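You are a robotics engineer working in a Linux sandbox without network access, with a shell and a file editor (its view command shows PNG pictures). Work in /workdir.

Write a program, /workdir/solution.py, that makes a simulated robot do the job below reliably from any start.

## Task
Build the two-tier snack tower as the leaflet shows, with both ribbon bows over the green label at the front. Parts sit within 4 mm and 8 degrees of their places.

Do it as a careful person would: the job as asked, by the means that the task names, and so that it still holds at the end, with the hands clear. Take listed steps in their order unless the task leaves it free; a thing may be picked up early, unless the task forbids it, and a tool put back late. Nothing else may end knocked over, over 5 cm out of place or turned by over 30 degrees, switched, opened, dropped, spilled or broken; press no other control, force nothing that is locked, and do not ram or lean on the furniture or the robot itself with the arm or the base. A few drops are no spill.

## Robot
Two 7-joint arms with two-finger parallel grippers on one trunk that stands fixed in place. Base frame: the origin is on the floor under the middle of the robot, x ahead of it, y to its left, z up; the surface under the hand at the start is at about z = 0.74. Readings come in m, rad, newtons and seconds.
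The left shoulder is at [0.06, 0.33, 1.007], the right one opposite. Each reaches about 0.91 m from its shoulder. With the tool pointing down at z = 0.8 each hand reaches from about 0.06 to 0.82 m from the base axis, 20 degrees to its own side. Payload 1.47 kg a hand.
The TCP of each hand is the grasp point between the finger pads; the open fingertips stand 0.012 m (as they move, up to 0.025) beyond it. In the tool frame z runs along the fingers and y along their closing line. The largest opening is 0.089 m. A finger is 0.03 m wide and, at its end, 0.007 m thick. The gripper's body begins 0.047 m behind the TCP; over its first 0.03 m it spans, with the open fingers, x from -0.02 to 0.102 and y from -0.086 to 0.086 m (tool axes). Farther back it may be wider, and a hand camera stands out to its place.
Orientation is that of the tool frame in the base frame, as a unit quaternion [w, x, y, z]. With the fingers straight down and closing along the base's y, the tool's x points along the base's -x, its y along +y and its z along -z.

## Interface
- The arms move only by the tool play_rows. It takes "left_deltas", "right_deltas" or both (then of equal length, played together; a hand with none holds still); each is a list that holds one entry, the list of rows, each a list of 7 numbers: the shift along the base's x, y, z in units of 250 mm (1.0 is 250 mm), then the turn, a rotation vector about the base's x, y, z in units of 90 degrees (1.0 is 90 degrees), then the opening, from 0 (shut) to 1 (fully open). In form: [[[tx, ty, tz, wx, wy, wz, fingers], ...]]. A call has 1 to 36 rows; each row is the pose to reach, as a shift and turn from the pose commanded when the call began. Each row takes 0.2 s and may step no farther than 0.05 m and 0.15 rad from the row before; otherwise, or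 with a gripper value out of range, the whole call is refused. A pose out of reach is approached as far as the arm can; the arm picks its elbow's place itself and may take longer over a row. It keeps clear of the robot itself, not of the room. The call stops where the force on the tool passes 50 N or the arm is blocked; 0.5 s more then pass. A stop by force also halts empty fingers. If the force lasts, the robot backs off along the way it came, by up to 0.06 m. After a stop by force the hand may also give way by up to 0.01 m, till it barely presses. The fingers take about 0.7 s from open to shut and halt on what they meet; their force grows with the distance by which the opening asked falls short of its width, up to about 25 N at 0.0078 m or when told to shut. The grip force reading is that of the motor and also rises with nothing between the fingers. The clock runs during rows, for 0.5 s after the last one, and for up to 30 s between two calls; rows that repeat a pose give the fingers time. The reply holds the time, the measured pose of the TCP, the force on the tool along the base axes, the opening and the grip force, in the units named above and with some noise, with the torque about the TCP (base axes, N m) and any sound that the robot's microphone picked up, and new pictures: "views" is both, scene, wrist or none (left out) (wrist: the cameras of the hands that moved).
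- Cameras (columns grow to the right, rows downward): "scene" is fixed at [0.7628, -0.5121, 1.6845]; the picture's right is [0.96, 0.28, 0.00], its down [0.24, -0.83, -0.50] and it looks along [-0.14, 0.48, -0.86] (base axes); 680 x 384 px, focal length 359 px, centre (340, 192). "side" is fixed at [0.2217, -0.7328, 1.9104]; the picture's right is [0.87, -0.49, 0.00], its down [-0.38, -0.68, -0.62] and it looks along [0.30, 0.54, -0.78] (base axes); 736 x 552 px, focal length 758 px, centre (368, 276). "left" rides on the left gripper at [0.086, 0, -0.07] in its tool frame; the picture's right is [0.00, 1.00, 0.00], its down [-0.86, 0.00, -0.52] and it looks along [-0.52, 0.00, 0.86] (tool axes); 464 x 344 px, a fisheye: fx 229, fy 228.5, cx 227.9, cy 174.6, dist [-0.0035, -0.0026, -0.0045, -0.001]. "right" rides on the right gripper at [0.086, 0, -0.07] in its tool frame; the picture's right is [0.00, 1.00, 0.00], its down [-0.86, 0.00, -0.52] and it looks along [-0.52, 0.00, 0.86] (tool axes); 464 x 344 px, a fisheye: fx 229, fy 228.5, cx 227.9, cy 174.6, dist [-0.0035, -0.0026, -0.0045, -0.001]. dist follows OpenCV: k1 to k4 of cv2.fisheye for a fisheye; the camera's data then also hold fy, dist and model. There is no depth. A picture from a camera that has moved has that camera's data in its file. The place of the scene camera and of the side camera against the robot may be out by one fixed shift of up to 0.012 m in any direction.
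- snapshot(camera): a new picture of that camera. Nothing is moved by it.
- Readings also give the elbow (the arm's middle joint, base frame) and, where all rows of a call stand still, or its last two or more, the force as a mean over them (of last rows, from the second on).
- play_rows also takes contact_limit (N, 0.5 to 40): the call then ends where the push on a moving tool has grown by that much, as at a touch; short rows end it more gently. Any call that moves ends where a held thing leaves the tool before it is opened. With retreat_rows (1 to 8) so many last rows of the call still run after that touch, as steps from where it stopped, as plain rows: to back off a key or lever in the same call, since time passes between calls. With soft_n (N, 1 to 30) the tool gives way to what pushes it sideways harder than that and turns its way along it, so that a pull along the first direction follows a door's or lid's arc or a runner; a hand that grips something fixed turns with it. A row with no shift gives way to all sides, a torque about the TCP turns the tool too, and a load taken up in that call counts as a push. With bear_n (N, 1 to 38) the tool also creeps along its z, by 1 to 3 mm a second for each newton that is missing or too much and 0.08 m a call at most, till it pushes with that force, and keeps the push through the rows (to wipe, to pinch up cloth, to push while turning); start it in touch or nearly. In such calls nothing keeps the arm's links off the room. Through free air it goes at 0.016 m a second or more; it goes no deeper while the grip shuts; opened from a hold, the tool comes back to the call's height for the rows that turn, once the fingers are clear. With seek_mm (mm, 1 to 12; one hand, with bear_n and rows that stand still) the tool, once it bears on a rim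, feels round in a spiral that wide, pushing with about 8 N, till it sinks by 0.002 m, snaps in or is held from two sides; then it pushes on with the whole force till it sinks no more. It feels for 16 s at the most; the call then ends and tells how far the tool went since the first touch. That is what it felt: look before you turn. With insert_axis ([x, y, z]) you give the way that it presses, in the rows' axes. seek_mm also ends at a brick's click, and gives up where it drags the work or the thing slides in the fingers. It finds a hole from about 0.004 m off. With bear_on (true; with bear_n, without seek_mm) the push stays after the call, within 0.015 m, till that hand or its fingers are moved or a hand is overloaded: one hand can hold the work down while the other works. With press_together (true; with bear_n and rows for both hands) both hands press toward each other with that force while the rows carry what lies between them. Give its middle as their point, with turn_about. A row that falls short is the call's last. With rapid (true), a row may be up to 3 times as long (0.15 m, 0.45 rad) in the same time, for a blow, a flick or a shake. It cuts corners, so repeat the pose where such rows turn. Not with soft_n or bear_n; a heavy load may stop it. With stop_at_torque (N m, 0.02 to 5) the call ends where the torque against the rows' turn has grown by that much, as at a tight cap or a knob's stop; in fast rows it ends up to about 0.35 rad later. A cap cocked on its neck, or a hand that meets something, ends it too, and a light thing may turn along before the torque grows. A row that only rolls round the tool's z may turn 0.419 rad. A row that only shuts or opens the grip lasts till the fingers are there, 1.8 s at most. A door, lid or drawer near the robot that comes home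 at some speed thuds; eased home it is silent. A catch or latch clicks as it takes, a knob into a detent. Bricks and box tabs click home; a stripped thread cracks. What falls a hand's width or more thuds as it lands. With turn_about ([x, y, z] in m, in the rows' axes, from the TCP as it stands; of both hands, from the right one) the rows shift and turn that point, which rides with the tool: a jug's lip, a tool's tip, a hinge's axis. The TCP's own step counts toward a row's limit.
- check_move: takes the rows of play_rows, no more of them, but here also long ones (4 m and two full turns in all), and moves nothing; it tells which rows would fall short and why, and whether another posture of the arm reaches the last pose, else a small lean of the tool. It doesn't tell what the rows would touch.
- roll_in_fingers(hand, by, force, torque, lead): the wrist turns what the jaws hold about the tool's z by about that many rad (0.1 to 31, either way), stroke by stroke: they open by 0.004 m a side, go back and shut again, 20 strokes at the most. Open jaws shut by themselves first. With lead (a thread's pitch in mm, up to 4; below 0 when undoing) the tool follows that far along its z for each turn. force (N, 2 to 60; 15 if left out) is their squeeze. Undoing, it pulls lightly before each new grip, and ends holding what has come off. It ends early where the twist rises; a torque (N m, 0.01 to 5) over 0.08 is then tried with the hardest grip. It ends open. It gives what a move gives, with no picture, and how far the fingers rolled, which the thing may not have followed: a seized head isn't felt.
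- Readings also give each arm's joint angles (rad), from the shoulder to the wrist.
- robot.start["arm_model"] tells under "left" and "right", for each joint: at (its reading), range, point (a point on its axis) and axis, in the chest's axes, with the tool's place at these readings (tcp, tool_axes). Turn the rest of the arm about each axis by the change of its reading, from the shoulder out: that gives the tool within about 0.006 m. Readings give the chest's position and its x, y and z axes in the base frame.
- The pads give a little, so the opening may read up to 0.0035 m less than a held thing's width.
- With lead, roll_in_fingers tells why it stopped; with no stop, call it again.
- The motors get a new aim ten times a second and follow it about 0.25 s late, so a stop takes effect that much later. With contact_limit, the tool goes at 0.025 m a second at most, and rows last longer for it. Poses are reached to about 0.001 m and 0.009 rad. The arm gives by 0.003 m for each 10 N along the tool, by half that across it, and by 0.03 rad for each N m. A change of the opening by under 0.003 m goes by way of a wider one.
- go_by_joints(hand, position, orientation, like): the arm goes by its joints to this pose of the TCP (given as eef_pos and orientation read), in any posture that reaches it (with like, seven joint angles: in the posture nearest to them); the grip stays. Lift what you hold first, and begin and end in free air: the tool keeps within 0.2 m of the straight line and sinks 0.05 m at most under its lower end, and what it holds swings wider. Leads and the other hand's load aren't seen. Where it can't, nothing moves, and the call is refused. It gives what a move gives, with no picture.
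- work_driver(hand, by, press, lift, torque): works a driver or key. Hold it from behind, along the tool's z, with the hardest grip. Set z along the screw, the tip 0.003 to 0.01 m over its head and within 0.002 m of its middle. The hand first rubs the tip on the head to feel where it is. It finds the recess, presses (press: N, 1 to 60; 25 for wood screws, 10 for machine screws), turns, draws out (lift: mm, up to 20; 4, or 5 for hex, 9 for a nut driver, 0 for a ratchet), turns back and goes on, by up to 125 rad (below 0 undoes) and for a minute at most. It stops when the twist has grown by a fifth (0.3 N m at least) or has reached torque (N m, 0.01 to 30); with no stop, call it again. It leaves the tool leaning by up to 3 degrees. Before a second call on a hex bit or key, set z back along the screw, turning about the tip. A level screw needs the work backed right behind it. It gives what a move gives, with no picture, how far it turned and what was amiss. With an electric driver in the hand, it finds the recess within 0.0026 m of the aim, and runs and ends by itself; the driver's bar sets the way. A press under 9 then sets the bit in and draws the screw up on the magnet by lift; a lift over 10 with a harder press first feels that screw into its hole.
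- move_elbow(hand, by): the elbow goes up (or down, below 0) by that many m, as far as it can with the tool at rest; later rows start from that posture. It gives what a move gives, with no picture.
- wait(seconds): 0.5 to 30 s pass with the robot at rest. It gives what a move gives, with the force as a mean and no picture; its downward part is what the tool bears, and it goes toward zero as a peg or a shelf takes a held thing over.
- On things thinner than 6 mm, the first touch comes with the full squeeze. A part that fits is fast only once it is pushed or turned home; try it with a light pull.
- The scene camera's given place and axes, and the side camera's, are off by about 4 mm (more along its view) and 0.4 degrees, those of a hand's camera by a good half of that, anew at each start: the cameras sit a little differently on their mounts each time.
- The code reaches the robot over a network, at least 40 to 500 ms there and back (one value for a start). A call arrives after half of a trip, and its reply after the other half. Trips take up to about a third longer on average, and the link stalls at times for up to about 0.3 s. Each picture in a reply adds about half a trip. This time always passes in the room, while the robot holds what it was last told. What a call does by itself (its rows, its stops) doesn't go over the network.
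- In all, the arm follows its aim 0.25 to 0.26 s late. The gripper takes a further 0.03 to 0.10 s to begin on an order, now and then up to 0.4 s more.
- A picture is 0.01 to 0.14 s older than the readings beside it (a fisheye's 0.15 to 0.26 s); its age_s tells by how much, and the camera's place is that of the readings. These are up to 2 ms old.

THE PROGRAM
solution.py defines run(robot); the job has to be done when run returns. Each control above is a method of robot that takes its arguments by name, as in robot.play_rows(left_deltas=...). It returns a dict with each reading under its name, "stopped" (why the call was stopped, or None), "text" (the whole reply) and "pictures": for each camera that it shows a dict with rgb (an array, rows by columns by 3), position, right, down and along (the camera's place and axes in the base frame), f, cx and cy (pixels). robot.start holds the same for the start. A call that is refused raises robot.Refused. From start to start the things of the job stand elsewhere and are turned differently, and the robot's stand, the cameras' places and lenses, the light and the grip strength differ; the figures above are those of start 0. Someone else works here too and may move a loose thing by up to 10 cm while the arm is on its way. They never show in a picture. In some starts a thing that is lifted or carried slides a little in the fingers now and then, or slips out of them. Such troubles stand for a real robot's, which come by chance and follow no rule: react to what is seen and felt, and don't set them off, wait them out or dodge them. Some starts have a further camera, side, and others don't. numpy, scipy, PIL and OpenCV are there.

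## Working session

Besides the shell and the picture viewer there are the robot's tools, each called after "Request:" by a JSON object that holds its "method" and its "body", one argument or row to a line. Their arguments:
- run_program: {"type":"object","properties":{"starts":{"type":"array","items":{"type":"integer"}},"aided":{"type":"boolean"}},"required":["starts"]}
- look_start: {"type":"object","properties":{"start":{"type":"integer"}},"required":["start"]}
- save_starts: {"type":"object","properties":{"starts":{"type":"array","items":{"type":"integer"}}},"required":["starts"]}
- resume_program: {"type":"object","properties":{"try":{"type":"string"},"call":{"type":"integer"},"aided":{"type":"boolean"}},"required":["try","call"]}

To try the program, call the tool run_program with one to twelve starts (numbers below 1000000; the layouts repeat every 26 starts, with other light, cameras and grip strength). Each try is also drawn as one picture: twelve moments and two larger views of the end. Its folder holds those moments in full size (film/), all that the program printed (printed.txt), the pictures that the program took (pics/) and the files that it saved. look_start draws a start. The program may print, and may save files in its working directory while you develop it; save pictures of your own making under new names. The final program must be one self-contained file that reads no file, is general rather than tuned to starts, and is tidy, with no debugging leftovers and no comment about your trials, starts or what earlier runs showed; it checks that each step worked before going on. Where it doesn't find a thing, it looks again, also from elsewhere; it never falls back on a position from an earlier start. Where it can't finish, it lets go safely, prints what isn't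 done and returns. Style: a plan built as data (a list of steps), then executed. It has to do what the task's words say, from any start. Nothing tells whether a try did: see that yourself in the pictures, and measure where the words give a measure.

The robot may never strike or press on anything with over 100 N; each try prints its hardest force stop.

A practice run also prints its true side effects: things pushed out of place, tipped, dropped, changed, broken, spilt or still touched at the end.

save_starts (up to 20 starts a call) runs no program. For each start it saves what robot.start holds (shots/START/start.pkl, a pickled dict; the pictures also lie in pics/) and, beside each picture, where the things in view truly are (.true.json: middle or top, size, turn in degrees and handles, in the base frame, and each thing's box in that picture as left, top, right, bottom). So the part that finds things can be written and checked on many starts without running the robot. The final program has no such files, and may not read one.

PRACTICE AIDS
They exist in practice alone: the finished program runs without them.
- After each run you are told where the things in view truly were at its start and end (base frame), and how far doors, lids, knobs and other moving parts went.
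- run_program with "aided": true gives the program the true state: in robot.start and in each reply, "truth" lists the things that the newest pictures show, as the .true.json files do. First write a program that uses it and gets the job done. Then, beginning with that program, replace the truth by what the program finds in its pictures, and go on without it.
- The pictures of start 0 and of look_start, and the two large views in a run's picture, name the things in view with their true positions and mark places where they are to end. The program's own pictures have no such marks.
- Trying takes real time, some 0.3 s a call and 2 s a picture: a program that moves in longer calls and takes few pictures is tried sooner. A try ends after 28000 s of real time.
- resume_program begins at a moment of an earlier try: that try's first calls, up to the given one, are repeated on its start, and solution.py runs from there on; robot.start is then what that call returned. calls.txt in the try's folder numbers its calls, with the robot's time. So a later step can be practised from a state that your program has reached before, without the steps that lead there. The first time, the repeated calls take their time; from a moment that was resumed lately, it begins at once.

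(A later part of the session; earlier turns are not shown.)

```bash
cd /workdir/dev; ls -la . tools; wc -l p*.py; cat build.sh; cat p0_debug.py p1_geometry.py p2_robot.py
```

```text
.:
total 160
drwxr-xr-x 3 agent agent  4096 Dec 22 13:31 .
drwxr-xr-x 7 agent agent  4096 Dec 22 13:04 ..
-rw-r--r-- 1 agent agent  2508 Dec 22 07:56 base.py
-rwxr-xr-x 1 agent agent   244 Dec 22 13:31 build.sh
-rw-r--r-- 1 agent agent  1750 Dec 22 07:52 camlib.py
-rw-r--r-- 1 agent agent  4909 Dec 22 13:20 env.py
-rw-r--r-- 1 agent agent  6475 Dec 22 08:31 old_hand.txt
-rw-r--r-- 1 agent agent  1482 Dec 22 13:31 p0_debug.py
-rw-r--r-- 1 agent agent  4398 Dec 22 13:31 p1_geometry.py
-rw-r--r-- 1 agent agent  6525 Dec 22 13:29 p2_robot.py
-rw-r--r-- 1 agent agent  6925 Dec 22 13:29 p3_view.py
-rw-r--r-- 1 agent agent  9626 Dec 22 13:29 p4_shapes.py
-rw-r--r-- 1 agent agent 10204 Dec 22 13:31 p5_fit.py
-rw-r--r-- 1 agent agent 13379 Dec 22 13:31 p6_scene.py
-rw-r--r-- 1 agent agent  7176 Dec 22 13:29 p7_hand.py
-rw-r--r-- 1 agent agent 16265 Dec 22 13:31 p8_planner.py
-rw-r--r-- 1 agent agent 21491 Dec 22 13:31 p9_builder.py
drwxr-xr-x 2 agent agent  4096 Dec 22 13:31 tools

tools:
total 44
drwxr-xr-x 2 agent agent 4096 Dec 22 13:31 .
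drwxr-xr-x 3 agent agent 4096 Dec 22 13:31 ..
-rw-r--r-- 1 agent agent 4833 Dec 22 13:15 collect.py
-rw-r--r-- 1 agent agent 3539 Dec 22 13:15 exp1.py
-rw-r--r-- 1 agent agent 4402 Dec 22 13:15 exp2.py
-rw-r--r-- 1 agent agent  277 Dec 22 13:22 runscene.sh
-rw-r--r-- 1 agent agent 1067 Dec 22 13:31 scenetest.py
-rw-r--r-- 1 agent agent  436 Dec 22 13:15 sheet.py
-rw-r--r-- 1 agent agent  958 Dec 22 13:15 sum.py
   29 p0_debug.py
  129 p1_geometry.py
  125 p2_robot.py
  144 p3_view.py
  189 p4_shapes.py
  183 p5_fit.py
  249 p6_scene.py
  143 p7_hand.py
  304 p8_planner.py
  415 p9_builder.py
 1910 total
#!/bin/bash
cd /workdir/dev
if [ "$1" = final ]; then cat p[1-9]_*.py | grep -v '#dbg$' > ../solution.py; else cat p0_debug.py p[1-9]_*.py > ../solution.py; fi
python3 -m py_compile ../solution.py && wc -l ../solution.py; rm -rf ../__pycache__
import pickle as _pk, time as _tm
def note(*a):
    import numpy as np
    f=lambda x: np.array2string(x,precision=(4 if np.abs(x).max()<1.2 and x.size==3 and abs(x[2])>.5 else 2) if np.abs(x).max()>.05 else 4,suppress_small=True,separator=' ') if isinstance(x,np.ndarray) and x.ndim else (f'{float(x):.3g}' if isinstance(x,(float,np.floating,np.ndarray)) else str(x))
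    print(f'[{Recorder.count}]',*map(f,a),flush=True)
class Recorder:
    count=0; builder=None; enabled=True
    def __init__(s,robot):
        s.robot=robot; s.start=robot.start; s.Refused=robot.Refused; s.f=open('record.pkl','wb') if Recorder.enabled else None; s.save('start',{},robot.start)
    def save(s,name,args,r):
        import cv2
        if not s.f: return
        r=dict(r)
        if r.get('pictures'): r['pictures']={k:{**p,'rgb':cv2.imencode('.png',p['rgb'])[1]} for k,p in r['pictures'].items()}
        _pk.dump((name,args,r),s.f); s.f.flush()
    def __getattr__(s,name):
        def call(**args):
            Recorder.count+=1
            try: r=getattr(s.robot,name)(**args)
            except s.Refused as e:
                s.save(name,args,{'refused':str(e)}); raise
            s.save(name,args,r)
            for l in str(r.get('text','')).split('\n'):
                if 'sound' in l.lower() or 'thud' in l: note('SOUND',l[:100])
            return r
        return call
def audit(b):
    r=b.link.call('snapshot',camera='scene')
    note('cpu',_tm.process_time(),'clock',r['clock'])
"""Builds the two-tier snack tower of the leaflet.

The hand cameras find every part by fitting its shape to the pictures. PLAN lists the
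leaflet's steps; each one picks a part, measures how it sits in the fingers, sets it in
its place and checks the result. Lengths are in metres, and a pose is a 4 x 4 matrix in
the robot's base frame.
"""
import collections
import contextlib
import functools
import itertools
import math
from dataclasses import dataclass, field

import cv2
import numpy as np
from scipy import ndimage
from scipy.spatial.transform import Rotation

# ---------------------------------------------------------------- poses and solids

X, Y, Z = np.eye(3)


def pose(position=(0, 0, 0), axes=np.eye(3)):
    out = np.eye(4)
    out[:3, :3], out[:3, 3] = axes, position
    return out


def shift(x=0.0, y=0.0, z=0.0):
    return pose((x, y, z))


def turn(axis, degrees):
    return pose(axes=Rotation.from_rotvec(np.radians(degrees) * np.asarray(axis)).as_matrix())


def twist(vector):
    """The pose of a shift and a rotation vector, given as six numbers."""
    return pose(vector[:3], Rotation.from_rotvec(vector[3:]).as_matrix())


def inv(frame):
    return np.linalg.inv(frame)


def apply(frame, points):
    return np.asarray(points) @ frame[:3, :3].T + frame[:3, 3]


def unit(vector):
    return vector / (np.linalg.norm(vector, axis=-1, keepdims=True) + 1e-12)


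def heading(frame):
    return math.degrees(math.atan2(frame[1, 0], frame[0, 0]))


def wrap(degrees, period=360):
    return (degrees + period / 2) % period - period / 2


def apart(a, b):
    """Distance and angle in degrees between two poses."""
    cosine = (np.trace(a[:3, :3].T @ b[:3, :3]) - 1) / 2
    return np.linalg.norm(a[:3, 3] - b[:3, 3]), math.degrees(math.acos(np.clip(cosine, -1, 1)))


def solid(frame, half, disc=0.0, ball=0.0):
    """A box swept by a disc (about its z) and a ball, as a row of 17 numbers."""
    return np.r_[frame[:3, 3], frame[:3, :3].ravel(), half, disc, ball]


def block(xs, ys, zs):
    spans = np.array([xs, ys, zs], float)
    return solid(pose(spans.mean(1)), np.abs(spans[:, 1] - spans[:, 0]) / 2)


def drum(radius, bottom, top):
    return solid(shift(z=(bottom + top) / 2), (0, 0, (top - bottom) / 2), disc=radius)


def rods(a, b, radius):
    """Capsules from the points a to the points b."""
    z = unit(b - a)
    x = unit(np.cross(z, [0.36, 0.48, 0.8]))
    out = np.zeros(a.shape[:-1] + (17,))
    out[..., :3] = (a + b) / 2
    out[..., 3:12] = np.stack([x, np.cross(z, x), z], -1).reshape(a.shape[:-1] + (9,))
    out[..., 14], out[..., 16] = np.linalg.norm(b - a, axis=-1) / 2, radius
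    return out


def placed(frames, solids):
    """Solids (k, 17) carried to each of the frames (..., 4, 4)."""
    solids, frames = np.asarray(solids), np.asarray(frames)
    axes = frames[..., None, :3, :3]
    out = np.broadcast_to(solids, frames.shape[:-2] + solids.shape).copy()
    out[..., :3] = (axes @ solids[:, :3, None])[..., 0] + frames[..., None, :3, 3]
    out[..., 3:12] = (axes @ solids[:, 3:12].reshape(-1, 3, 3)).reshape(out.shape[:-1] + (9,))
    return out


def extent(solids, directions):
    """How far each solid reaches from its middle along each of its directions."""
    local = directions @ solids[:, 3:12].reshape(-1, 3, 3)
    return ((np.abs(local) * solids[:, None, 12:15]).sum(-1) + solids[:, None, 16]
            + solids[:, None, 15] * np.hypot(local[..., 0], local[..., 1]))


def clearance(moving, fixed, cap=0.03):
    """For each group of solids (n, k, 17), a lower bound of its gap to the fixed ones."""
    out = np.full(len(moving), cap)
    if not len(fixed) or not moving.size:
        return out
    flat, fixed = moving.reshape(-1, 17), np.asarray(fixed)
    reach = extent(flat, np.eye(3)[None])[:, None] + extent(fixed, np.eye(3)[None]) + cap
    i, j = np.nonzero((np.abs(flat[:, None, :3] - fixed[:, :3]) < reach).all(-1))
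    a, b = flat[i], fixed[j]
    line = b[:, None, :3] - a[:, None, :3]
    ax, bx = (s[:, 3:12].reshape(-1, 3, 3).swapaxes(1, 2) for s in (a, b))
    crossed = np.cross(ax[:, :, None], bx[:, None]).reshape(-1, 9, 3)
    directions = unit(np.concatenate([ax, bx, crossed, line, line * [1, 1, 0]], 1) + 1e-7 * X)
    gaps = np.abs((directions * line).sum(-1)) - extent(a, directions) - extent(b, directions)
    np.minimum.at(out, i // moving.shape[1], gaps.max(1))
    return out


# ---------------------------------------------------------------- the robot's shape

FULL_OPENING = 0.089
FINGER_HALF = 0.016
UPPER_ARM = np.array([0.0525, 0.0, 0.293])
FOREARM = np.array([-0.0775, 0.0, 0.3425])
WRIST = np.array([-0.076, 0.0, 0.2468])
POINTING_DOWN = turn(X, 180)
LENS = pose((0.0862, 0, -0.0708), np.array([[0, 1, 0], [-0.8556, 0, -0.5176], [-0.5176, 0, 0.8556]]).T)
HOUSING = [
    block((-0.031, 0.031), (-0.053, 0.053), (-0.090, -0.045)),
    block((-0.039, 0.039), (-0.053, 0.053), (-0.185, -0.090)),
    block((-0.060, -0.030), (-0.018, 0.018), (-0.120, -0.077)),
    block((0.070, 0.112), (-0.014, 0.014), (-0.100, -0.063)),
    block((0.035, 0.080), (-0.008, 0.008), (-0.125, -0.085)),
]


def fingertip(opening):
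    """How far the fingertips stand beyond the TCP."""
    return float(np.interp(opening, [0, 0.03, 0.053, 0.07, FULL_OPENING], [0.024, 0.0245, 0.022, 0.018, 0.012]))


def fingers(opening, shut=None):
    """The solids that the fingers sweep between two openings."""
    shut = opening if shut is None else shut
    tip, back = fingertip(shut), fingertip(opening)
    bands = [(0.007, tip, back - 0.014), (0.013, tip - 0.014, back - 0.042),
             (0.028, tip - 0.042, back - 0.058), (0.045, tip - 0.058, back - 0.095)]
    return [block((-FINGER_HALF, FINGER_HALF), (side * shut / 2, side * (opening / 2 + thick)), (low, high))
            for side in (-1, 1) for thick, low, high in bands]


def about(axis, angles):
    """Rotation matrices about the y (1) or z (2) axis."""
    i, j = ((2, 0), (0, 1))[axis - 1]
    out = np.zeros(np.shape(angles) + (3, 3))
    out[..., axis, axis] = 1
    out[..., i, i] = out[..., j, j] = np.cos(angles)
    out[..., j, i], out[..., i, j] = np.sin(angles), -np.sin(angles)
    return out


class Arm:
    """Kinematics of one arm."""

    def __init__(self, start, side):
        model = start["arm_model"][side]
        self.shoulder = np.array(start["chest position"]) + model["point"][0]
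        self.signs = np.where(np.arange(7) % 2, 1.0, np.sign(model["axis"][0][2]))
        self.low, self.high = np.array(model["range"]).T

    def forward(self, joints):
        """Tool poses and the solids of the links at joint angles (n, 7)."""
        q = np.asarray(joints) * self.signs
        upper = about(2, q[:, 0]) @ about(1, q[:, 1]) @ about(2, q[:, 2])
        fore = upper @ about(1, q[:, 3])
        hand = fore @ about(2, q[:, 4]) @ about(1, q[:, 5])
        elbow = self.shoulder + upper @ UPPER_ARM
        wrist = elbow + fore @ FOREARM
        tools = np.tile(np.eye(4), (len(q), 1, 1))
        tools[:, :3, :3], tools[:, :3, 3] = hand @ about(2, q[:, 6] + np.pi), wrist + hand @ WRIST
        bend = elbow + fore @ (FOREARM * X)
        links = [rods(np.broadcast_to(self.shoulder, elbow.shape), elbow, 0.08),
                 rods(elbow, bend, 0.08), rods(bend, wrist - 0.03 * fore[..., 2], 0.055),
                 rods(wrist - 0.035 * hand[..., 1], wrist + 0.035 * hand[..., 1], 0.055),
                 rods(wrist, wrist + hand @ (WRIST * [1, 0, 0.12]), 0.048)]
        return tools, np.stack(links, 1)

    def postures(self, tools, last):
        """The postures, and their costs, that reach tool poses (n, 4, 4) at last-joint angles (n, k)."""
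        hand = tools[:, None, :3, :3] @ about(2, -last - np.pi)
        line = tools[:, None, :3, 3] - hand @ WRIST - self.shoulder
        length = np.linalg.norm(line, axis=-1)
        a, b = np.linalg.norm(UPPER_ARM), np.linalg.norm(FOREARM)
        fold = np.arccos(np.clip((length ** 2 - a * a - b * b) / (2 * a * b), -1, 1))
        elbow = fold + math.atan2(UPPER_ARM[0], UPPER_ARM[2]) - math.atan2(FOREARM[0], FOREARM[2])
        seen = unit(about(1, -elbow) @ UPPER_ARM + FOREARM)
        line, pivot = unit(line), hand[..., 1]
        slant = (line * pivot).sum(-1)
        first = unit(pivot - slant[..., None] * line)
        cosine = -seen[..., 2] * slant / (seen[..., 0] * np.sqrt(1 - slant ** 2) + 1e-12)
        found, costs = [], []
        for sign in (1, -1):
            sine = sign * np.sqrt(np.clip(1 - cosine ** 2, 0, 1))
            across = np.clip(cosine, -1, 1)[..., None] * first + sine[..., None] * np.cross(line, first)
            z = seen[..., 2:] * line + seen[..., :1] * across
            x = seen[..., :1] * line - seen[..., 2:] * across
            fore = np.stack([x, np.cross(z, x), z], -1)
            upper, rest = fore @ about(1, -elbow), fore.swapaxes(-1, -2) @ hand
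            lean = np.where(upper[..., 2, 0] > 0, -1.0, 1.0)
            q = np.stack([np.arctan2(lean * upper[..., 1, 2], lean * upper[..., 0, 2]),
                          lean * np.arccos(np.clip(upper[..., 2, 2], -1, 1)),
                          np.arctan2(lean * upper[..., 2, 1], -lean * upper[..., 2, 0]), elbow,
                          np.arctan2(-rest[..., 0, 1], rest[..., 1, 1]),
                          np.arctan2(-rest[..., 2, 0], rest[..., 2, 2]),
                          last], -1) * self.signs
            level = unit(np.cross(Z, line))
            swivel = np.arccos(np.clip((fore[..., 1] * level).sum(-1), -1, 1))
            valid = ((np.abs(cosine) <= 1) & (length < a + b - 0.002) & (swivel < 1.0)
                     & (q > self.low + 0.1).all(-1) & (q < self.high - 0.1).all(-1))
            cost = (4 * swivel ** 2 + 0.3 * q[..., 2] ** 2 + 0.15 * q[..., 4] ** 2
                    + 2 * np.clip(1 - np.abs(q[..., 5]) / 0.4, 0, 1)
                    + 3 * np.clip(1 - (a + b - length) / 0.02, 0, 1)
                    + 3 * np.clip(np.abs(q[..., 6]) - 2.5, 0, 1))
            found.append(q)
            costs.append(np.where(valid, cost, np.inf))
        return np.concatenate(found, 1), np.concatenate(costs, 1)

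    def solve(self, tools, near=None):
        """The easiest posture for each tool pose, close to `near` if given; inf cost if there is none."""
        tools = np.asarray(tools).reshape(-1, 4, 4)
        rows, middle = np.arange(len(tools)), np.zeros((len(tools), 1))
        for samples in (np.linspace(-2.9, 2.9, 81), np.linspace(-0.07, 0.07, 29)):
            q, cost = self.postures(tools, middle + samples)
            score = cost
            if near is not None:
                change = np.abs(q - np.reshape(near, (-1, 1, 7)))[..., 3:]
                cost = np.where(change.max(-1) < 1.3, cost, np.inf)
                score = cost + 3 * (change ** 2).sum(-1)
            best = score.argmin(1)
            middle = q[rows, best, 6:] * self.signs[6]
        return q[rows, best], cost[rows, best]
```

```bash
cd /workdir/dev; cat p3_view.py p4_shapes.py
```

```text
# ---------------------------------------------------------------- pictures

WOOD, BLUE, PAPER, WHITE, CARD, BROWN, YELLOW, GREEN, RED, VAGUE, UNSEEN = range(11)


def disc(size):
    return cv2.getStructuringElement(cv2.MORPH_ELLIPSE, (size, size))


def tidy(mask, close, open_):
    mask = cv2.morphologyEx(mask.astype(np.uint8), cv2.MORPH_OPEN, disc(2) | 1)
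    mask = cv2.morphologyEx(mask, cv2.MORPH_CLOSE, disc(close))
    return cv2.morphologyEx(mask, cv2.MORPH_OPEN, disc(open_)) > 0


def tones(image, blur):
    """Log red over green, log green over blue and log green."""
    logs = np.log(cv2.GaussianBlur(image, (0, 0), blur) + 4)
    return np.dstack([logs[..., 0] - logs[..., 1], logs[..., 1] - logs[..., 2], logs[..., 1]])


@dataclass
class Camera:
    """What has been learnt about a camera: how it sits on its mount, and how it shows mat and wood."""
    mount: np.ndarray = field(default_factory=pose)
    mat: tuple = (-0.2, -0.2, 4.7)
    wood: float = -0.095

    def label(self, image):
        """The colour of every pixel, judged against the blue of the mat."""
        sharp, smooth = tones(image, 0.7), tones(image, 1.3)
        a, b, light = np.moveaxis(smooth, -1, 0)
        blue = (a + b < -0.2) & (np.abs(a - b) < 0.15) & (light > 3.8)
        if blue.sum() > 4000:
            self.mat = np.median(smooth[blue], 0)
        a, b, light = np.moveaxis(smooth - self.mat, -1, 0)
        tan, hue = (np.abs(a - 0.41) < 0.1) & (np.abs(b - 0.52) < 0.12), 0.67 * b - a - 0.068 * light
        if tan.sum() > 20000:
            self.wood = np.median(hue[tan])
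        a, b, light = np.moveaxis(sharp - self.mat, -1, 0)
        plain = (np.abs(a - 0.2) < 0.11) & (np.abs(b - 0.25) < 0.17)
        red = a - b > 0.55
        labels = np.where(light < -0.55, VAGUE, WOOD).astype(np.uint8)
        for colour, mask in (
                (BLUE, (np.abs(a) < 0.1) & (np.abs(b) < 0.12)), (PAPER, plain),
                (WHITE, plain & (b > 0.26) & (light > 0.35)),
                (CARD, tidy(tan & (hue > self.wood + 0.018), 5, 5)), (VAGUE, plain & (light < -0.6)),
                (BROWN, tidy((a - 0.7 * b > 0.16 + 0.05 * light) & (a > 0.33) & (light < 0.2) & ~red, 9, 3)),
                (YELLOW, tidy((b > 0.62) & (a > 0.25) & (b - a > 0.26), 7, 3)),
                (GREEN, tidy((a < 0.1) & (b > 0.4) & (b - a > 0.45), 7, 3)), (RED, red), (UNSEEN, light < -2.4)):
            labels[mask] = colour
        for colour in (WOOD, PAPER, CARD):
            mask = (labels == colour).astype(np.uint8)
            labels[mask > cv2.morphologyEx(mask, cv2.MORPH_OPEN, disc(3) | 1)] = VAGUE
        return labels


class View:
    """One picture; the pixels that show the robot's own solids count as unseen."""

    def __init__(self, picture, camera, robot=()):
        self.camera = camera
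        axes = np.array([picture["right"], picture["down"], picture["along"]]).T
        self.given = pose(picture["position"], Rotation.from_matrix(axes).as_matrix())
        self.focal = picture["f"], picture.get("fy", picture["f"])
        self.centre = picture["cx"], picture["cy"]
        self.bend = picture.get("dist") if picture.get("model") == "fisheye" else None
        self.image = np.ascontiguousarray(picture["rgb"])
        self.labels = camera.label(self.image.astype(np.float32))
        self.labels[self.outline(robot)] = UNSEEN

    @property
    def eye(self):
        return self.given @ self.camera.mount

    def pixels(self, x, y, z):
        """Columns and rows of points in the camera's axes."""
        if self.bend is None:
            scale = 1 / np.maximum(z, 1e-3)
        else:
            radius = np.sqrt(x * x + y * y) + 1e-9
            angle = np.arctan2(radius, z)
            k, square = self.bend, np.minimum(angle * angle, 2)
            scale = angle * (1 + square * (k[0] + square * (k[1] + square * (k[2] + square * k[3])))) / radius
        return self.centre[0] + self.focal[0] * x * scale, self.centre[1] + self.focal[1] * y * scale

    def project(self, points, eye=None):
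        local = apply(inv(self.eye if eye is None else eye), points)
        return np.stack(self.pixels(*np.moveaxis(local, -1, 0)), -1)

    def rays(self, columns, rows):
        """Rough directions of pixels in the base frame."""
        x, y = (columns - self.centre[0]) / self.focal[0], (rows - self.centre[1]) / self.focal[1]
        angle = np.hypot(x, y) + 1e-9
        z = np.ones_like(x) if self.bend is None else angle / np.tan(angle)
        return unit(np.stack([x, y, z], -1)) @ self.eye[:3, :3].T

    def outline(self, solids, margin=1):
        """The pixels that show these solids."""
        mask = np.zeros(self.labels.shape, np.uint8)
        ring = np.array([(math.cos(a), math.sin(a), 0) for a in np.arange(32) * np.pi / 16])
        square = ring / np.abs(ring).max(1, keepdims=True)
        for row in solids:
            loop = square * row[12:15] + ring * (row[15] + row[16])
            points = np.vstack([loop + Z * (row[14] + row[16]) * height for height in (-1, -0.5, 0, 0.5, 1)])
            points = points @ row[3:12].reshape(3, 3).T + row[:3]
            points = points[unit(points - self.eye[:3, 3]) @ self.eye[:3, 2] > 0.1]
            if len(points) > 2:
                cv2.fillConvexPoly(mask, cv2.convexHull(self.project(points).round().astype(np.int32)), 1)
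        return cv2.dilate(mask, disc(2 * margin + 1)) > 0


def evidence(labels, colours):
    """Per pixel: 1 for the colours, -1 for bare background, about 0 where something else may hide it."""
    table = np.full(UNSEEN + 1, -0.2, np.float32)
    table[[WOOD, BLUE, PAPER]], table[[VAGUE, UNSEEN]] = -1, 0
    table[list(colours)] = 1
    return cv2.GaussianBlur(table[labels], (0, 0), 1.5)


def hidden(points, eye, solids, margin):
    """Which points lie behind one of the solids, grown by the margin, as seen from the eye."""
    if not len(solids):
        return np.zeros(len(points), bool)
    solids = np.asarray(solids)
    axes = solids[:, 3:12].reshape(-1, 3, 3)
    start = (points - solids[:, None, :3]) @ axes
    way = (eye - points) @ axes + 1e-9
    half = solids[:, None, 12:15] + solids[:, None, 15:16] * [1, 1, 0] + margin
    a, b = (-half - start) / way, (half - start) / way
    radius = np.where(solids[:, 15:16] > 0, half[..., 0], 9.0)
    flat = (way[..., :2] ** 2).sum(-1)
    middle = -(start * way)[..., :2].sum(-1) / flat
    chord = np.sqrt(np.clip(middle ** 2 - ((start[..., :2] ** 2).sum(-1) - radius ** 2) / flat, 0, None))
    enter = np.maximum(np.minimum(a, b).max(-1), np.maximum(middle - chord, 0))
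    leave = np.minimum(np.maximum(a, b).min(-1), np.minimum(middle + chord, 1))
    return (enter < leave).any(0)


def sample(image, columns, rows, outside=0, method=cv2.INTER_LINEAR):
    columns, rows = (np.atleast_2d(np.asarray(v, np.float32)) for v in (columns, rows))
    return cv2.remap(image, columns, rows, method, borderValue=outside)


# ---------------------------------------------------------------- the parts' shapes

TABLE, MAT_TOP = 0.740, 0.749
MAT_SIZE = np.array([0.32, 0.84])
BASE_TOP, BASE_POCKET_DEPTH, BASE_POCKET_RING = 0.032, 0.018, 0.066
TIER_TOP, TIER_POCKET_DEPTH, TIER_POCKET_RING, TIER_SOCKET_DEPTH, POST_TOP = 0.030, 0.016, 0.0365, 0.010, 0.100
PIN_LENGTH, PIN_PROUD = 0.030, 0.002


def circle(radius, count=48, centre=(0, 0), span=(0, 360)):
    angles = np.radians(np.linspace(*span, count, endpoint=False))
    return radius * np.c_[np.cos(angles), np.sin(angles)] + centre


def oblong(x, y, frame=pose()):
    return apply(frame, np.array([(-x, -y, 0), (x, -y, 0), (x, y, 0), (-x, y, 0)]) / 2)[:, :2]


def level(points, height):
    return np.c_[points, np.full(len(points), height)]


def pieces(outline, pitch):
    """Middles and lengths (as vectors) of short pieces along a closed outline."""
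    middles, vectors = [], []
    for a, b in zip(outline, np.roll(outline, -1, 0)):
        count = max(1, round(np.linalg.norm(b - a) / pitch))
        middles += [a + (b - a) * (k + 0.5) / count for k in range(count)]
        vectors += [(b - a) / count] * count
    return np.array(middles), np.array(vectors)


def rim(outline, height, side=1, walled=True):
    """Edge points as rows: place, direction, normals of the two faces, and whether they meet sharply."""
    middles, vectors = pieces(outline, max(0.004, np.ptp(outline, axis=0).max() / 30))
    along = unit(level(vectors, 0))
    face = np.tile(side * Z, (len(along), 1))
    return np.c_[level(middles, height), along, face, np.cross(along, Z) if walled else face, np.ones(len(along))]


def uprights(outline, bottom, top):
    after = np.cross(unit(level(np.roll(outline, -1, 0) - outline, 0)), Z)
    before = np.roll(after, 1, 0)
    sharp = (after * before).sum(1) < 0.5
    count = max(1, round((top - bottom) / 0.005))
    return np.vstack([np.c_[level(outline, z), np.tile(Z, (len(outline), 1)), before, after, sharp]
                      for z in bottom + (np.arange(count) + 0.5) * (top - bottom) / count])


def prism_edges(outline, bottom, top):
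    return np.vstack([rim(outline, top), rim(outline, bottom, -1), uprights(outline, bottom, top)])


def cap(outline, height, pitch, side=1, holes=()):
    """Patches of a level face as rows: place, and normal times area."""
    low, size = outline.min(0), np.ptp(outline, axis=0)
    counts = np.maximum(1, np.round(size / pitch)).astype(int)
    points = low + (np.indices(counts).reshape(2, -1).T + 0.5) * size / counts
    inside = [[cv2.pointPolygonTest(loop.astype(np.float32), point.tolist(), False) > 0 for point in points]
              for loop in (outline, *holes)]
    points = points[np.array(inside[0]) & ~np.any(inside[1:], 0)]
    return np.c_[level(points, height), np.tile(side * Z * np.prod(size / counts), (len(points), 1))]


def wall(outline, bottom, top, pitch):
    middles, vectors = pieces(outline, pitch)
    count = max(1, round((top - bottom) / pitch))
    step = (top - bottom) / count
    return np.vstack([np.c_[level(middles, bottom + (k + 0.5) * step), np.cross(level(vectors, 0), Z) * step]
                      for k in range(count)])


def prism_patches(outline, bottom, top, pitch):
    return np.vstack([cap(outline, top, pitch), cap(outline, bottom, pitch, -1), wall(outline, bottom, top, pitch)])


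def moved(frame, rows):
    """Edge or patch rows in another frame."""
    out = rows.copy()
    for k in range(0, rows.shape[1] - 2, 3):
        out[:, k:k + 3] = rows[:, k:k + 3] @ frame[:3, :3].T
    out[:, :3] += frame[:3, 3]
    return out


@dataclass(eq=False)
class Shape:
    """A kind of thing. Its frame has the origin in the middle of its foot, z up and its front toward -x."""
    name: str
    colours: tuple
    edges: np.ndarray
    patches: np.ndarray
    solids: list
    rests: list = field(default_factory=lambda: [pose()])
    size: tuple = None
    symmetries: list = field(default_factory=lambda: [pose()])

    def __post_init__(self):
        self.middle = (self.edges[:, :3].min(0) + self.edges[:, :3].max(0)) / 2
        self.radius = np.linalg.norm(self.edges[:, :3] - self.middle, axis=1).max()


def box_shape(name, colour, thick, wide, tall, may_lie=True):
    outline = oblong(thick, wide)
    lying = [shift(z=thick / 2) @ turn(Y, 90), shift(z=wide / 2) @ turn(X, 90)][:may_lie * (1 + (thick != wide))]
    ends = [pose(), shift(z=tall) @ turn(X, 180)][:1 + (thick == wide)]
    return Shape(name, (colour,), prism_edges(outline, 0, tall), prism_patches(outline, 0, tall, wide / 4),
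                 [solid(shift(z=tall / 2), (thick / 2, wide / 2, tall / 2))],
                 [pose()] + [rest @ shift(z=-tall / 2) for rest in lying], (thick, wide, tall),
                 [end @ turn(Z, angle) for end in ends for angle in range(0, 360, 90 if thick == wide else 180)])


def pocket(ring, degrees, height):
    """The frame of a pocket, so many degrees round from the front."""
    return turn(Z, degrees) @ shift(-ring, 0, height)


def base_shape():
    holes = [oblong(0.024, 0.040, pocket(BASE_POCKET_RING, a, 0)) for a in range(0, 360, 45)] + [oblong(0.042, 0.042)]
    white = circle(0.0895, 96)
    edges = [rim(hole, BASE_TOP, walled=False) for hole in holes] + [rim(white, BASE_TOP)]
    return Shape("base", (WHITE, YELLOW, PAPER), np.vstack(edges), cap(white, BASE_TOP, 0.009, holes=holes),
                 [drum(0.108, 0, 0.012), drum(0.0895, 0, BASE_TOP)])


def tier_shape():
    holes = [oblong(0.018, 0.034, pocket(TIER_POCKET_RING, a, 0)) for a in range(0, 360, 90)]
    white, post = circle(0.058, 64), circle(0.013, 32)
    edges = [rim(hole, TIER_TOP, walled=False) for hole in holes] + [rim(white, TIER_TOP), rim(post, POST_TOP)]
    edges += [uprights(post, TIER_TOP + 0.01, POST_TOP), rim(circle(0.0035, 12), POST_TOP, walled=False)]
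    return Shape("upper tier", (WHITE, YELLOW, PAPER), np.vstack(edges),
                 cap(white, TIER_TOP, 0.007, holes=holes + [post]),
                 [drum(0.049, 0, 0.010), drum(0.066, 0.010, 0.014), drum(0.058, 0.010, TIER_TOP),
                  drum(0.013, TIER_TOP, POST_TOP)], symmetries=[turn(Z, angle) for angle in range(0, 360, 90)])


def hoop_shape(name, radius):
    tall, thick = 0.026, 0.003
    outer, inner = circle(radius, 72), circle(radius - thick, 72)[::-1]
    knot = oblong(0.018, 0.014, shift(-radius - 0.009))
    edges = np.vstack([prism_edges(outer, 0, tall), prism_edges(inner, 0, tall), rim(knot, 0.024)])
    crown = np.c_[level(circle(radius - thick / 2, 36), tall), np.tile(Z * thick * radius * np.pi / 18, (36, 1))]
    patches = np.vstack([wall(outer[::2], 0, tall, 0.012), wall(inner[::2], 0, tall, 0.012), crown,
                         prism_patches(knot, 0.002, 0.024, 0.007)])
    band = [solid(pocket(radius - thick / 2, a, tall / 2), (thick / 2, radius * np.pi / 24, tall / 2))
            for a in range(0, 360, 15)]
    bow = block((-radius - 0.017, -radius), (-0.029, 0.029), (0.002, 0.024))
    return Shape(name, (RED,), edges, patches, band + [bow], size=(2 * radius, 2 * radius, tall))


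def topper_shape():
    centre, half = np.array([0, 0.0385]), 0.007
    hollow = centre + 0.0052 * np.array([math.cos(math.radians(119)), math.sin(math.radians(119))])
    crescent = np.vstack([circle(0.0255, 26, centre, (172, 426)), circle(0.0227, 24, hollow, (415, 183))])
    neck = oblong(2 * half, 0.013)
    pin = circle(0.00275, 16)
    upright = pose(axes=np.array([Y, Z, X]).T)
    edges = np.vstack([moved(upright, prism_edges(crescent, -half, half)), uprights(neck, 0, 0.012),
                       rim(neck, 0, -1), uprights(pin, 0.003 - PIN_LENGTH, -0.001)])
    patches = np.vstack([moved(upright, cap(crescent, side * half, 0.003, side)) for side in (1, -1)]
                        + [moved(upright, wall(crescent[::2], -half, half, 0.007)), wall(neck, 0, 0.013, 0.005)])
    solids = [solid(shift(z=centre[1]) @ upright, (0, 0, half), disc=0.0255),
              solid(shift(z=0.0065), (half, 0.0065, 0.0065)), drum(0.00275, -PIN_LENGTH, 0)]
    rests = [shift(z=0.036 + PIN_PROUD)] + [shift(z=half) @ turn(Y, a) @ shift(z=-0.03) for a in (90, -90)]
    return Shape("crescent topper", (YELLOW,), edges, patches, solids, rests)


def leaflet_shape():
    slope = shift(-0.005, 0, 0.005) @ turn(Y, -60) @ shift(0.153)
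    sheet = oblong(0.306, 0.42)
    return Shape("leaflet", (PAPER, WHITE, CARD, BROWN, YELLOW, GREEN, RED), moved(slope, rim(sheet, 0, walled=False)),
                 moved(slope, cap(sheet, 0, 0.025)),
                 [solid(slope @ shift(z=-0.002), (0.153, 0.21, 0.002)), block((0.02, 0.17), (-0.21, 0.21), (0, 0.004)),
                  block((0.135, 0.17), (-0.21, 0.21), (0, 0.25))])


MAT = Shape("mat", (BLUE,), rim(oblong(*MAT_SIZE), MAT_TOP - TABLE), cap(oblong(*MAT_SIZE), MAT_TOP - TABLE, 0.025), [])
LEAFLET, BASE, TIER, TOPPER = leaflet_shape(), base_shape(), tier_shape(), topper_shape()
LABEL = np.array([np.r_[pocket(0.0895, angle, height)[:3, 3], -1.6e-5 * turn(Z, angle)[:3, 0]]
                  for angle in np.arange(-10, 11, 2.5) for height in (0.018, 0.022, 0.026)])
LARGE_HOOP, SMALL_HOOP = hoop_shape("large hoop", 0.0855), hoop_shape("small hoop", 0.052)
COLUMN = box_shape("card column", CARD, 0.040, 0.040, 0.094)
GREEN_PACK = box_shape("green pack", GREEN, 0.022, 0.038, 0.092)
BROWN_PACK = box_shape("brown pack", BROWN, 0.022, 0.038, 0.092)
TOFFEE = box_shape("toffee bar", YELLOW, 0.016, 0.032, 0.070)
STAND = box_shape("topper's stand", CARD, 0.036, 0.056, 0.036, may_lie=False)
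BOXES, HOOPS = (COLUMN, GREEN_PACK, BROWN_PACK, TOFFEE), (LARGE_HOOP, SMALL_HOOP)
```

```bash
cd /workdir/dev; cat p5_fit.py
```

```text
# ---------------------------------------------------------------- fitting shapes to pictures

LEVEL_SPREAD = (0.005, 0.005, 0, 0, 0, 0.1)
FREE_SPREAD = (0.005, 0.005, 0.005, 0.1, 0.1, 0.1)
SEATED_SPREAD = (0.002, 0.002, 0.001, 0.02, 0.02, 0.04)
HELD_SPREAD = (0.002, 0.0007, 0.0015, 0.006, 0.03, 0.006)
LINEAR = np.linspace(0, 1, 256) ** 2.5


def nudged(frame, middle, changes, axes=np.eye(3)):
    """The frame, shifted and turned about its middle by changes (n, 6) given along some axes."""
    changes, centre = np.atleast_2d(changes), apply(frame, middle)
    spins = Rotation.from_rotvec(changes[:, 3:] @ axes.T).as_matrix()
    out = np.tile(np.eye(4), (len(changes), 1, 1))
    out[:, :3, :3] = spins @ frame[:3, :3]
    out[:, :3, 3] = centre + changes[:, :3] @ axes.T + spins @ (frame[:3, 3] - centre)
    return out


def coverage(patches, frames, views, maps):
    """For each pose: the evidence summed over the patches' pixels, and the number of those that count."""
    frames = np.reshape(frames, (-1, 4, 4))
    score, area = np.zeros((2, len(frames)))
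    points, normals = patches[:, :3].T.astype(np.float32), patches[:, 3:].T.astype(np.float32)
    offsets = (points * normals).sum(0)
    for view, weights in zip(views, maps):
        local = (inv(view.eye) @ frames).astype(np.float32)
        middles = local[:, :3, :3] @ points.mean(1) + local[:, :3, 3]
        reach = np.ptp(points, axis=1).max() / 2
        chosen = np.nonzero(middles[:, 2] + reach > 0.6 * np.linalg.norm(middles, axis=1))[0]
        for part in np.array_split(chosen, len(chosen) // 400 + 1):
            if len(part):
                axes, places = local[part, :3, :3], local[part, :3, 3]
                x, y, z = np.moveaxis(axes @ points + places[..., None], 1, 0)
                facing = -(places[:, None] @ axes)[:, 0] @ normals - offsets
                square = x * x + y * y + z * z
                size = np.maximum(facing, 0) / (square * np.sqrt(square)) * view.focal[0] ** 2
                found = sample(weights, *view.pixels(x, y, z))
                score[part] += (size * found).sum(1)
                area[part] += (size * np.minimum(2 * np.abs(found), 1)).sum(1)
    return score, area


def guesses(shape, rest, views, maps, ground, count, rng):
    """Poses at rest that put a point of the shape on a pixel of its colour."""
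    spots = [np.nonzero(weights > 0.6) for weights in maps]
    total = sum(len(rows) for rows, _ in spots)
    out = [np.zeros((0, 4, 4))]
    for view, (rows, columns) in zip(views, spots):
        picks = rng.integers(len(rows) or 1, size=count * len(rows) // max(total, 1))
        rays = view.rays(columns[picks], rows[picks])
        frames = np.tile(np.eye(4), (len(picks), 1, 1))
        frames[:, :3, :3] = about(2, rng.uniform(-np.pi, np.pi, len(picks)))
        frames = frames @ rest
        patches = shape.patches[rng.integers(len(shape.patches), size=len(picks))]
        points = (frames[:, :3, :3] @ patches[:, :3, None])[..., 0] + frames[:, :3, 3]
        normals = (frames[:, :3, :3] @ patches[:, 3:, None])[..., 0]
        lengths = (MAT_TOP + points[:, 2] - view.eye[2, 3]) / np.minimum(rays[:, 2], -1e-3)
        frames[:, :2, 3] += (view.eye[:3, 3] + lengths[:, None] * rays - points)[:, :2]
        frames[:, 2, 3] += ground(frames[:, :3, :3] @ shape.middle + frames[:, :3, 3])
        out.append(frames[((normals * rays).sum(1) < 0) & (rays[:, 2] < -0.4)])
    return np.concatenate(out)


def climb(shape, frame, views, maps, spread, rng, rounds=7, axes=np.eye(3)):
    """The pose near the given one that covers its colour best, and its score."""
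    for scale in np.geomspace(1, 0.12, rounds):
        changes = rng.normal(size=(90, 6)) * spread * scale * (rng.random((90, 6)) < 0.7)
        changes[0] = 0
        scores = coverage(shape.patches, nudged(frame, shape.middle, changes, axes), views, maps)[0]
        order = np.argsort(-scores)
        frames = nudged(frame, shape.middle, [changes[order[0]], changes[order[:8]].mean(0)], axes)
        scores = coverage(shape.patches, frames, views, maps)[0]
        frame = frames[scores.argmax()]
    return frame, scores.max()


def visible_edges(shape, frame, view, others):
    """The rows of the shape's edges that this view can show; the last column now tells creases from the outline."""
    eye = view.eye[:3, 3]
    edges = moved(frame, shape.edges)
    sight = unit(eye - edges[:, :3])
    a, b = (sight * edges[:, 6:9]).sum(1), (sight * edges[:, 9:12]).sum(1)
    crease = (edges[:, 12] > 0) & (np.minimum(a, b) > 0.08)
    border = (np.maximum(a, b) > 0.05 * edges[:, 12]) & (np.minimum(a, b) <= 0)
    chosen = np.nonzero((crease | border) & (sight @ view.eye[:3, 2] < -0.3))[0]
    pixels = view.project(edges[chosen, :3])
    seen = sample(view.labels, *pixels.T, UNSEEN, cv2.INTER_NEAREST)[0] != UNSEEN if len(chosen) else []
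    chosen = chosen[seen]
    own = shape.solids if shape in (BASE, TIER) else []
    points = edges[chosen, :3]
    blocked = hidden(points, eye, others, 0.0015) | hidden(points, eye, own and placed(frame, own), -0.001)
    return np.c_[shape.edges[:, :12], crease][chosen[~blocked]]


def find_edges(view, pixels, normals, reach, colours, outline):
    """How far along each normal the picture has its edge, in pixels, and how strong that is."""
    steps = np.arange(-reach - 1.5, reach + 1.6, 0.5)
    lines = pixels[:, None] + steps[:, None] * normals[:, None]
    sideways = normals[:, None, ::-1] * [1, -1]
    light = sum(LINEAR[sample(view.image, *np.moveaxis(lines + k * sideways, -1, 0))] for k in (-1.2, 0, 1.2)) / 3
    light = ndimage.gaussian_filter1d(light, 1.0, axis=1, mode="nearest")
    scale = 102 / (light.mean(1, keepdims=True) + 0.002) ** 0.6
    slopes = np.linalg.norm((light[:, 3:-1] - light[:, 1:-3]) * scale, axis=-1)
    middle, before, after = slopes[:, 1:-1], slopes[:, :-2], slopes[:, 2:]
    steps = steps[3:-3]
    appeal = np.sqrt(middle) * np.exp(-0.8 * (steps / reach) ** 2) * ((middle >= before) & (middle >= after))
    own = np.isin(sample(view.labels, *np.moveaxis(lines, -1, 0), UNSEEN, cv2.INTER_NEAREST), colours)
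    change = ndimage.gaussian_filter1d(np.abs(np.diff(own.astype(float), axis=1)), 2.5, axis=1)[:, 3:-2]
    appeal *= 1 + 12 * change * outline[:, None]
    best = np.arange(len(pixels)), appeal.argmax(1)
    middle, before, after = middle[best], before[best], after[best]
    offsets = steps[best[1]] + 0.25 * (after - before) / np.maximum(2 * middle - before - after, 1e-6)
    return np.where(appeal[best] > 0, offsets, 0), np.where(appeal[best] > 0, middle, 0)


@dataclass
class Fit:
    frame: np.ndarray
    support: float
    count: int


def fit(shape, frame, views, spread=LEVEL_SPREAD, others=(), reach=5, pivot=None, mount_spread=(0,) * 6):
    """Lay the shape's edges on the pictures' edges.

    The spread tells how far the pose may be out, about the shape's middle or along the axes of a
    pivot frame. With a mount spread, the camera's place on its mount is set right too.
    """
    middle, axes = (shape.middle, np.eye(3)) if pivot is None else (apply(inv(frame), pivot[:3, 3]), pivot[:3, :3])
    spread = np.array([*spread, *mount_spread], float)
    free, change = np.nonzero(spread)[0], np.zeros(12)
    support = count = 0
    for span in (reach, reach, (reach + 2) / 2, 2.5, 2, 2):
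        trials = change + np.vstack([np.zeros(12), 1e-4 * np.eye(12)[free]])
        frames = nudged(frame, middle, trials[:, :6], axes)
        mounts = np.array([twist(trial[6:]) for trial in trials])
        if span >= 2.5:
            shown = [visible_edges(shape, frames[0], view, others) for view in views]
        slopes, misses, strengths = [], [], []
        for view, edges in zip(views, shown):
            if len(edges):
                local = inv(view.eye @ mounts) @ frames
                points = edges[:, :3] @ local[:, :3, :3].swapaxes(1, 2) + local[:, None, :3, 3]
                pixels = np.stack(view.pixels(*np.moveaxis(points, -1, 0)), -1)
                ahead = np.stack(view.pixels(*(points[0] + 0.001 * edges[:, 3:6] @ local[0, :3, :3].T).T), -1)
                normals = unit(ahead - pixels[0])[:, ::-1] * [1, -1]
                miss, strength = find_edges(view, pixels[0], normals, round(2 * span) / 2, shape.colours, 1 - edges[:, 12])
                slopes.append(((pixels[1:] - pixels[0]) * normals).sum(-1).T / 1e-4)
                misses.append(miss)
                strengths.append(strength)
        if not misses:
            break
        slopes, misses, strengths = np.vstack(slopes), np.concatenate(misses), np.concatenate(strengths)
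        step, trust = np.zeros(len(free)), np.clip(strengths / 12, 0, 1) ** 2
        for width in (span, span / 2, span / 4):
            weights = trust / (1 + ((misses - slopes @ step) / width) ** 2) ** 2
            step = np.linalg.solve((slopes.T * weights) @ slopes + np.diag(spread[free] ** -2),
                                   slopes.T @ (weights * misses) - change[free] / spread[free] ** 2)
        change[free] += step
        support = np.mean((np.abs(misses - slopes @ step) < 0.8) & (strengths > 4))
        count = len(misses)
    if change[6:].any():
        views[0].camera.mount = views[0].camera.mount @ twist(change[6:])
    return Fit(nudged(frame, middle, change[:6], axes)[0], float(support), count)


def presence(shape, frame, views, others):
    """How many of the pixels that should show the shape have its colour, and how many have another."""
    patches, right, wrong = moved(frame, shape.patches), 0.0, 0.0
    for view in views:
        sight = view.eye[:3, 3] - patches[:, :3]
        sizes = (sight * patches[:, 3:]).sum(1) / np.linalg.norm(sight, axis=1) ** 3 * view.focal[0] ** 2
        chosen = (sizes > 0) & (unit(sight) @ view.eye[:3, 2] < -0.55)
        chosen[chosen] = ~hidden(patches[chosen, :3], view.eye[:3, 3], others, 0.002)
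        if chosen.any():
            labels = sample(view.labels, *view.project(patches[chosen, :3]).T, UNSEEN, cv2.INTER_NEAREST)[0]
            own = np.isin(labels, shape.colours)
            right += sizes[chosen] @ own
            wrong += sizes[chosen] @ (~own & (labels < VAGUE))
    return right, wrong
```

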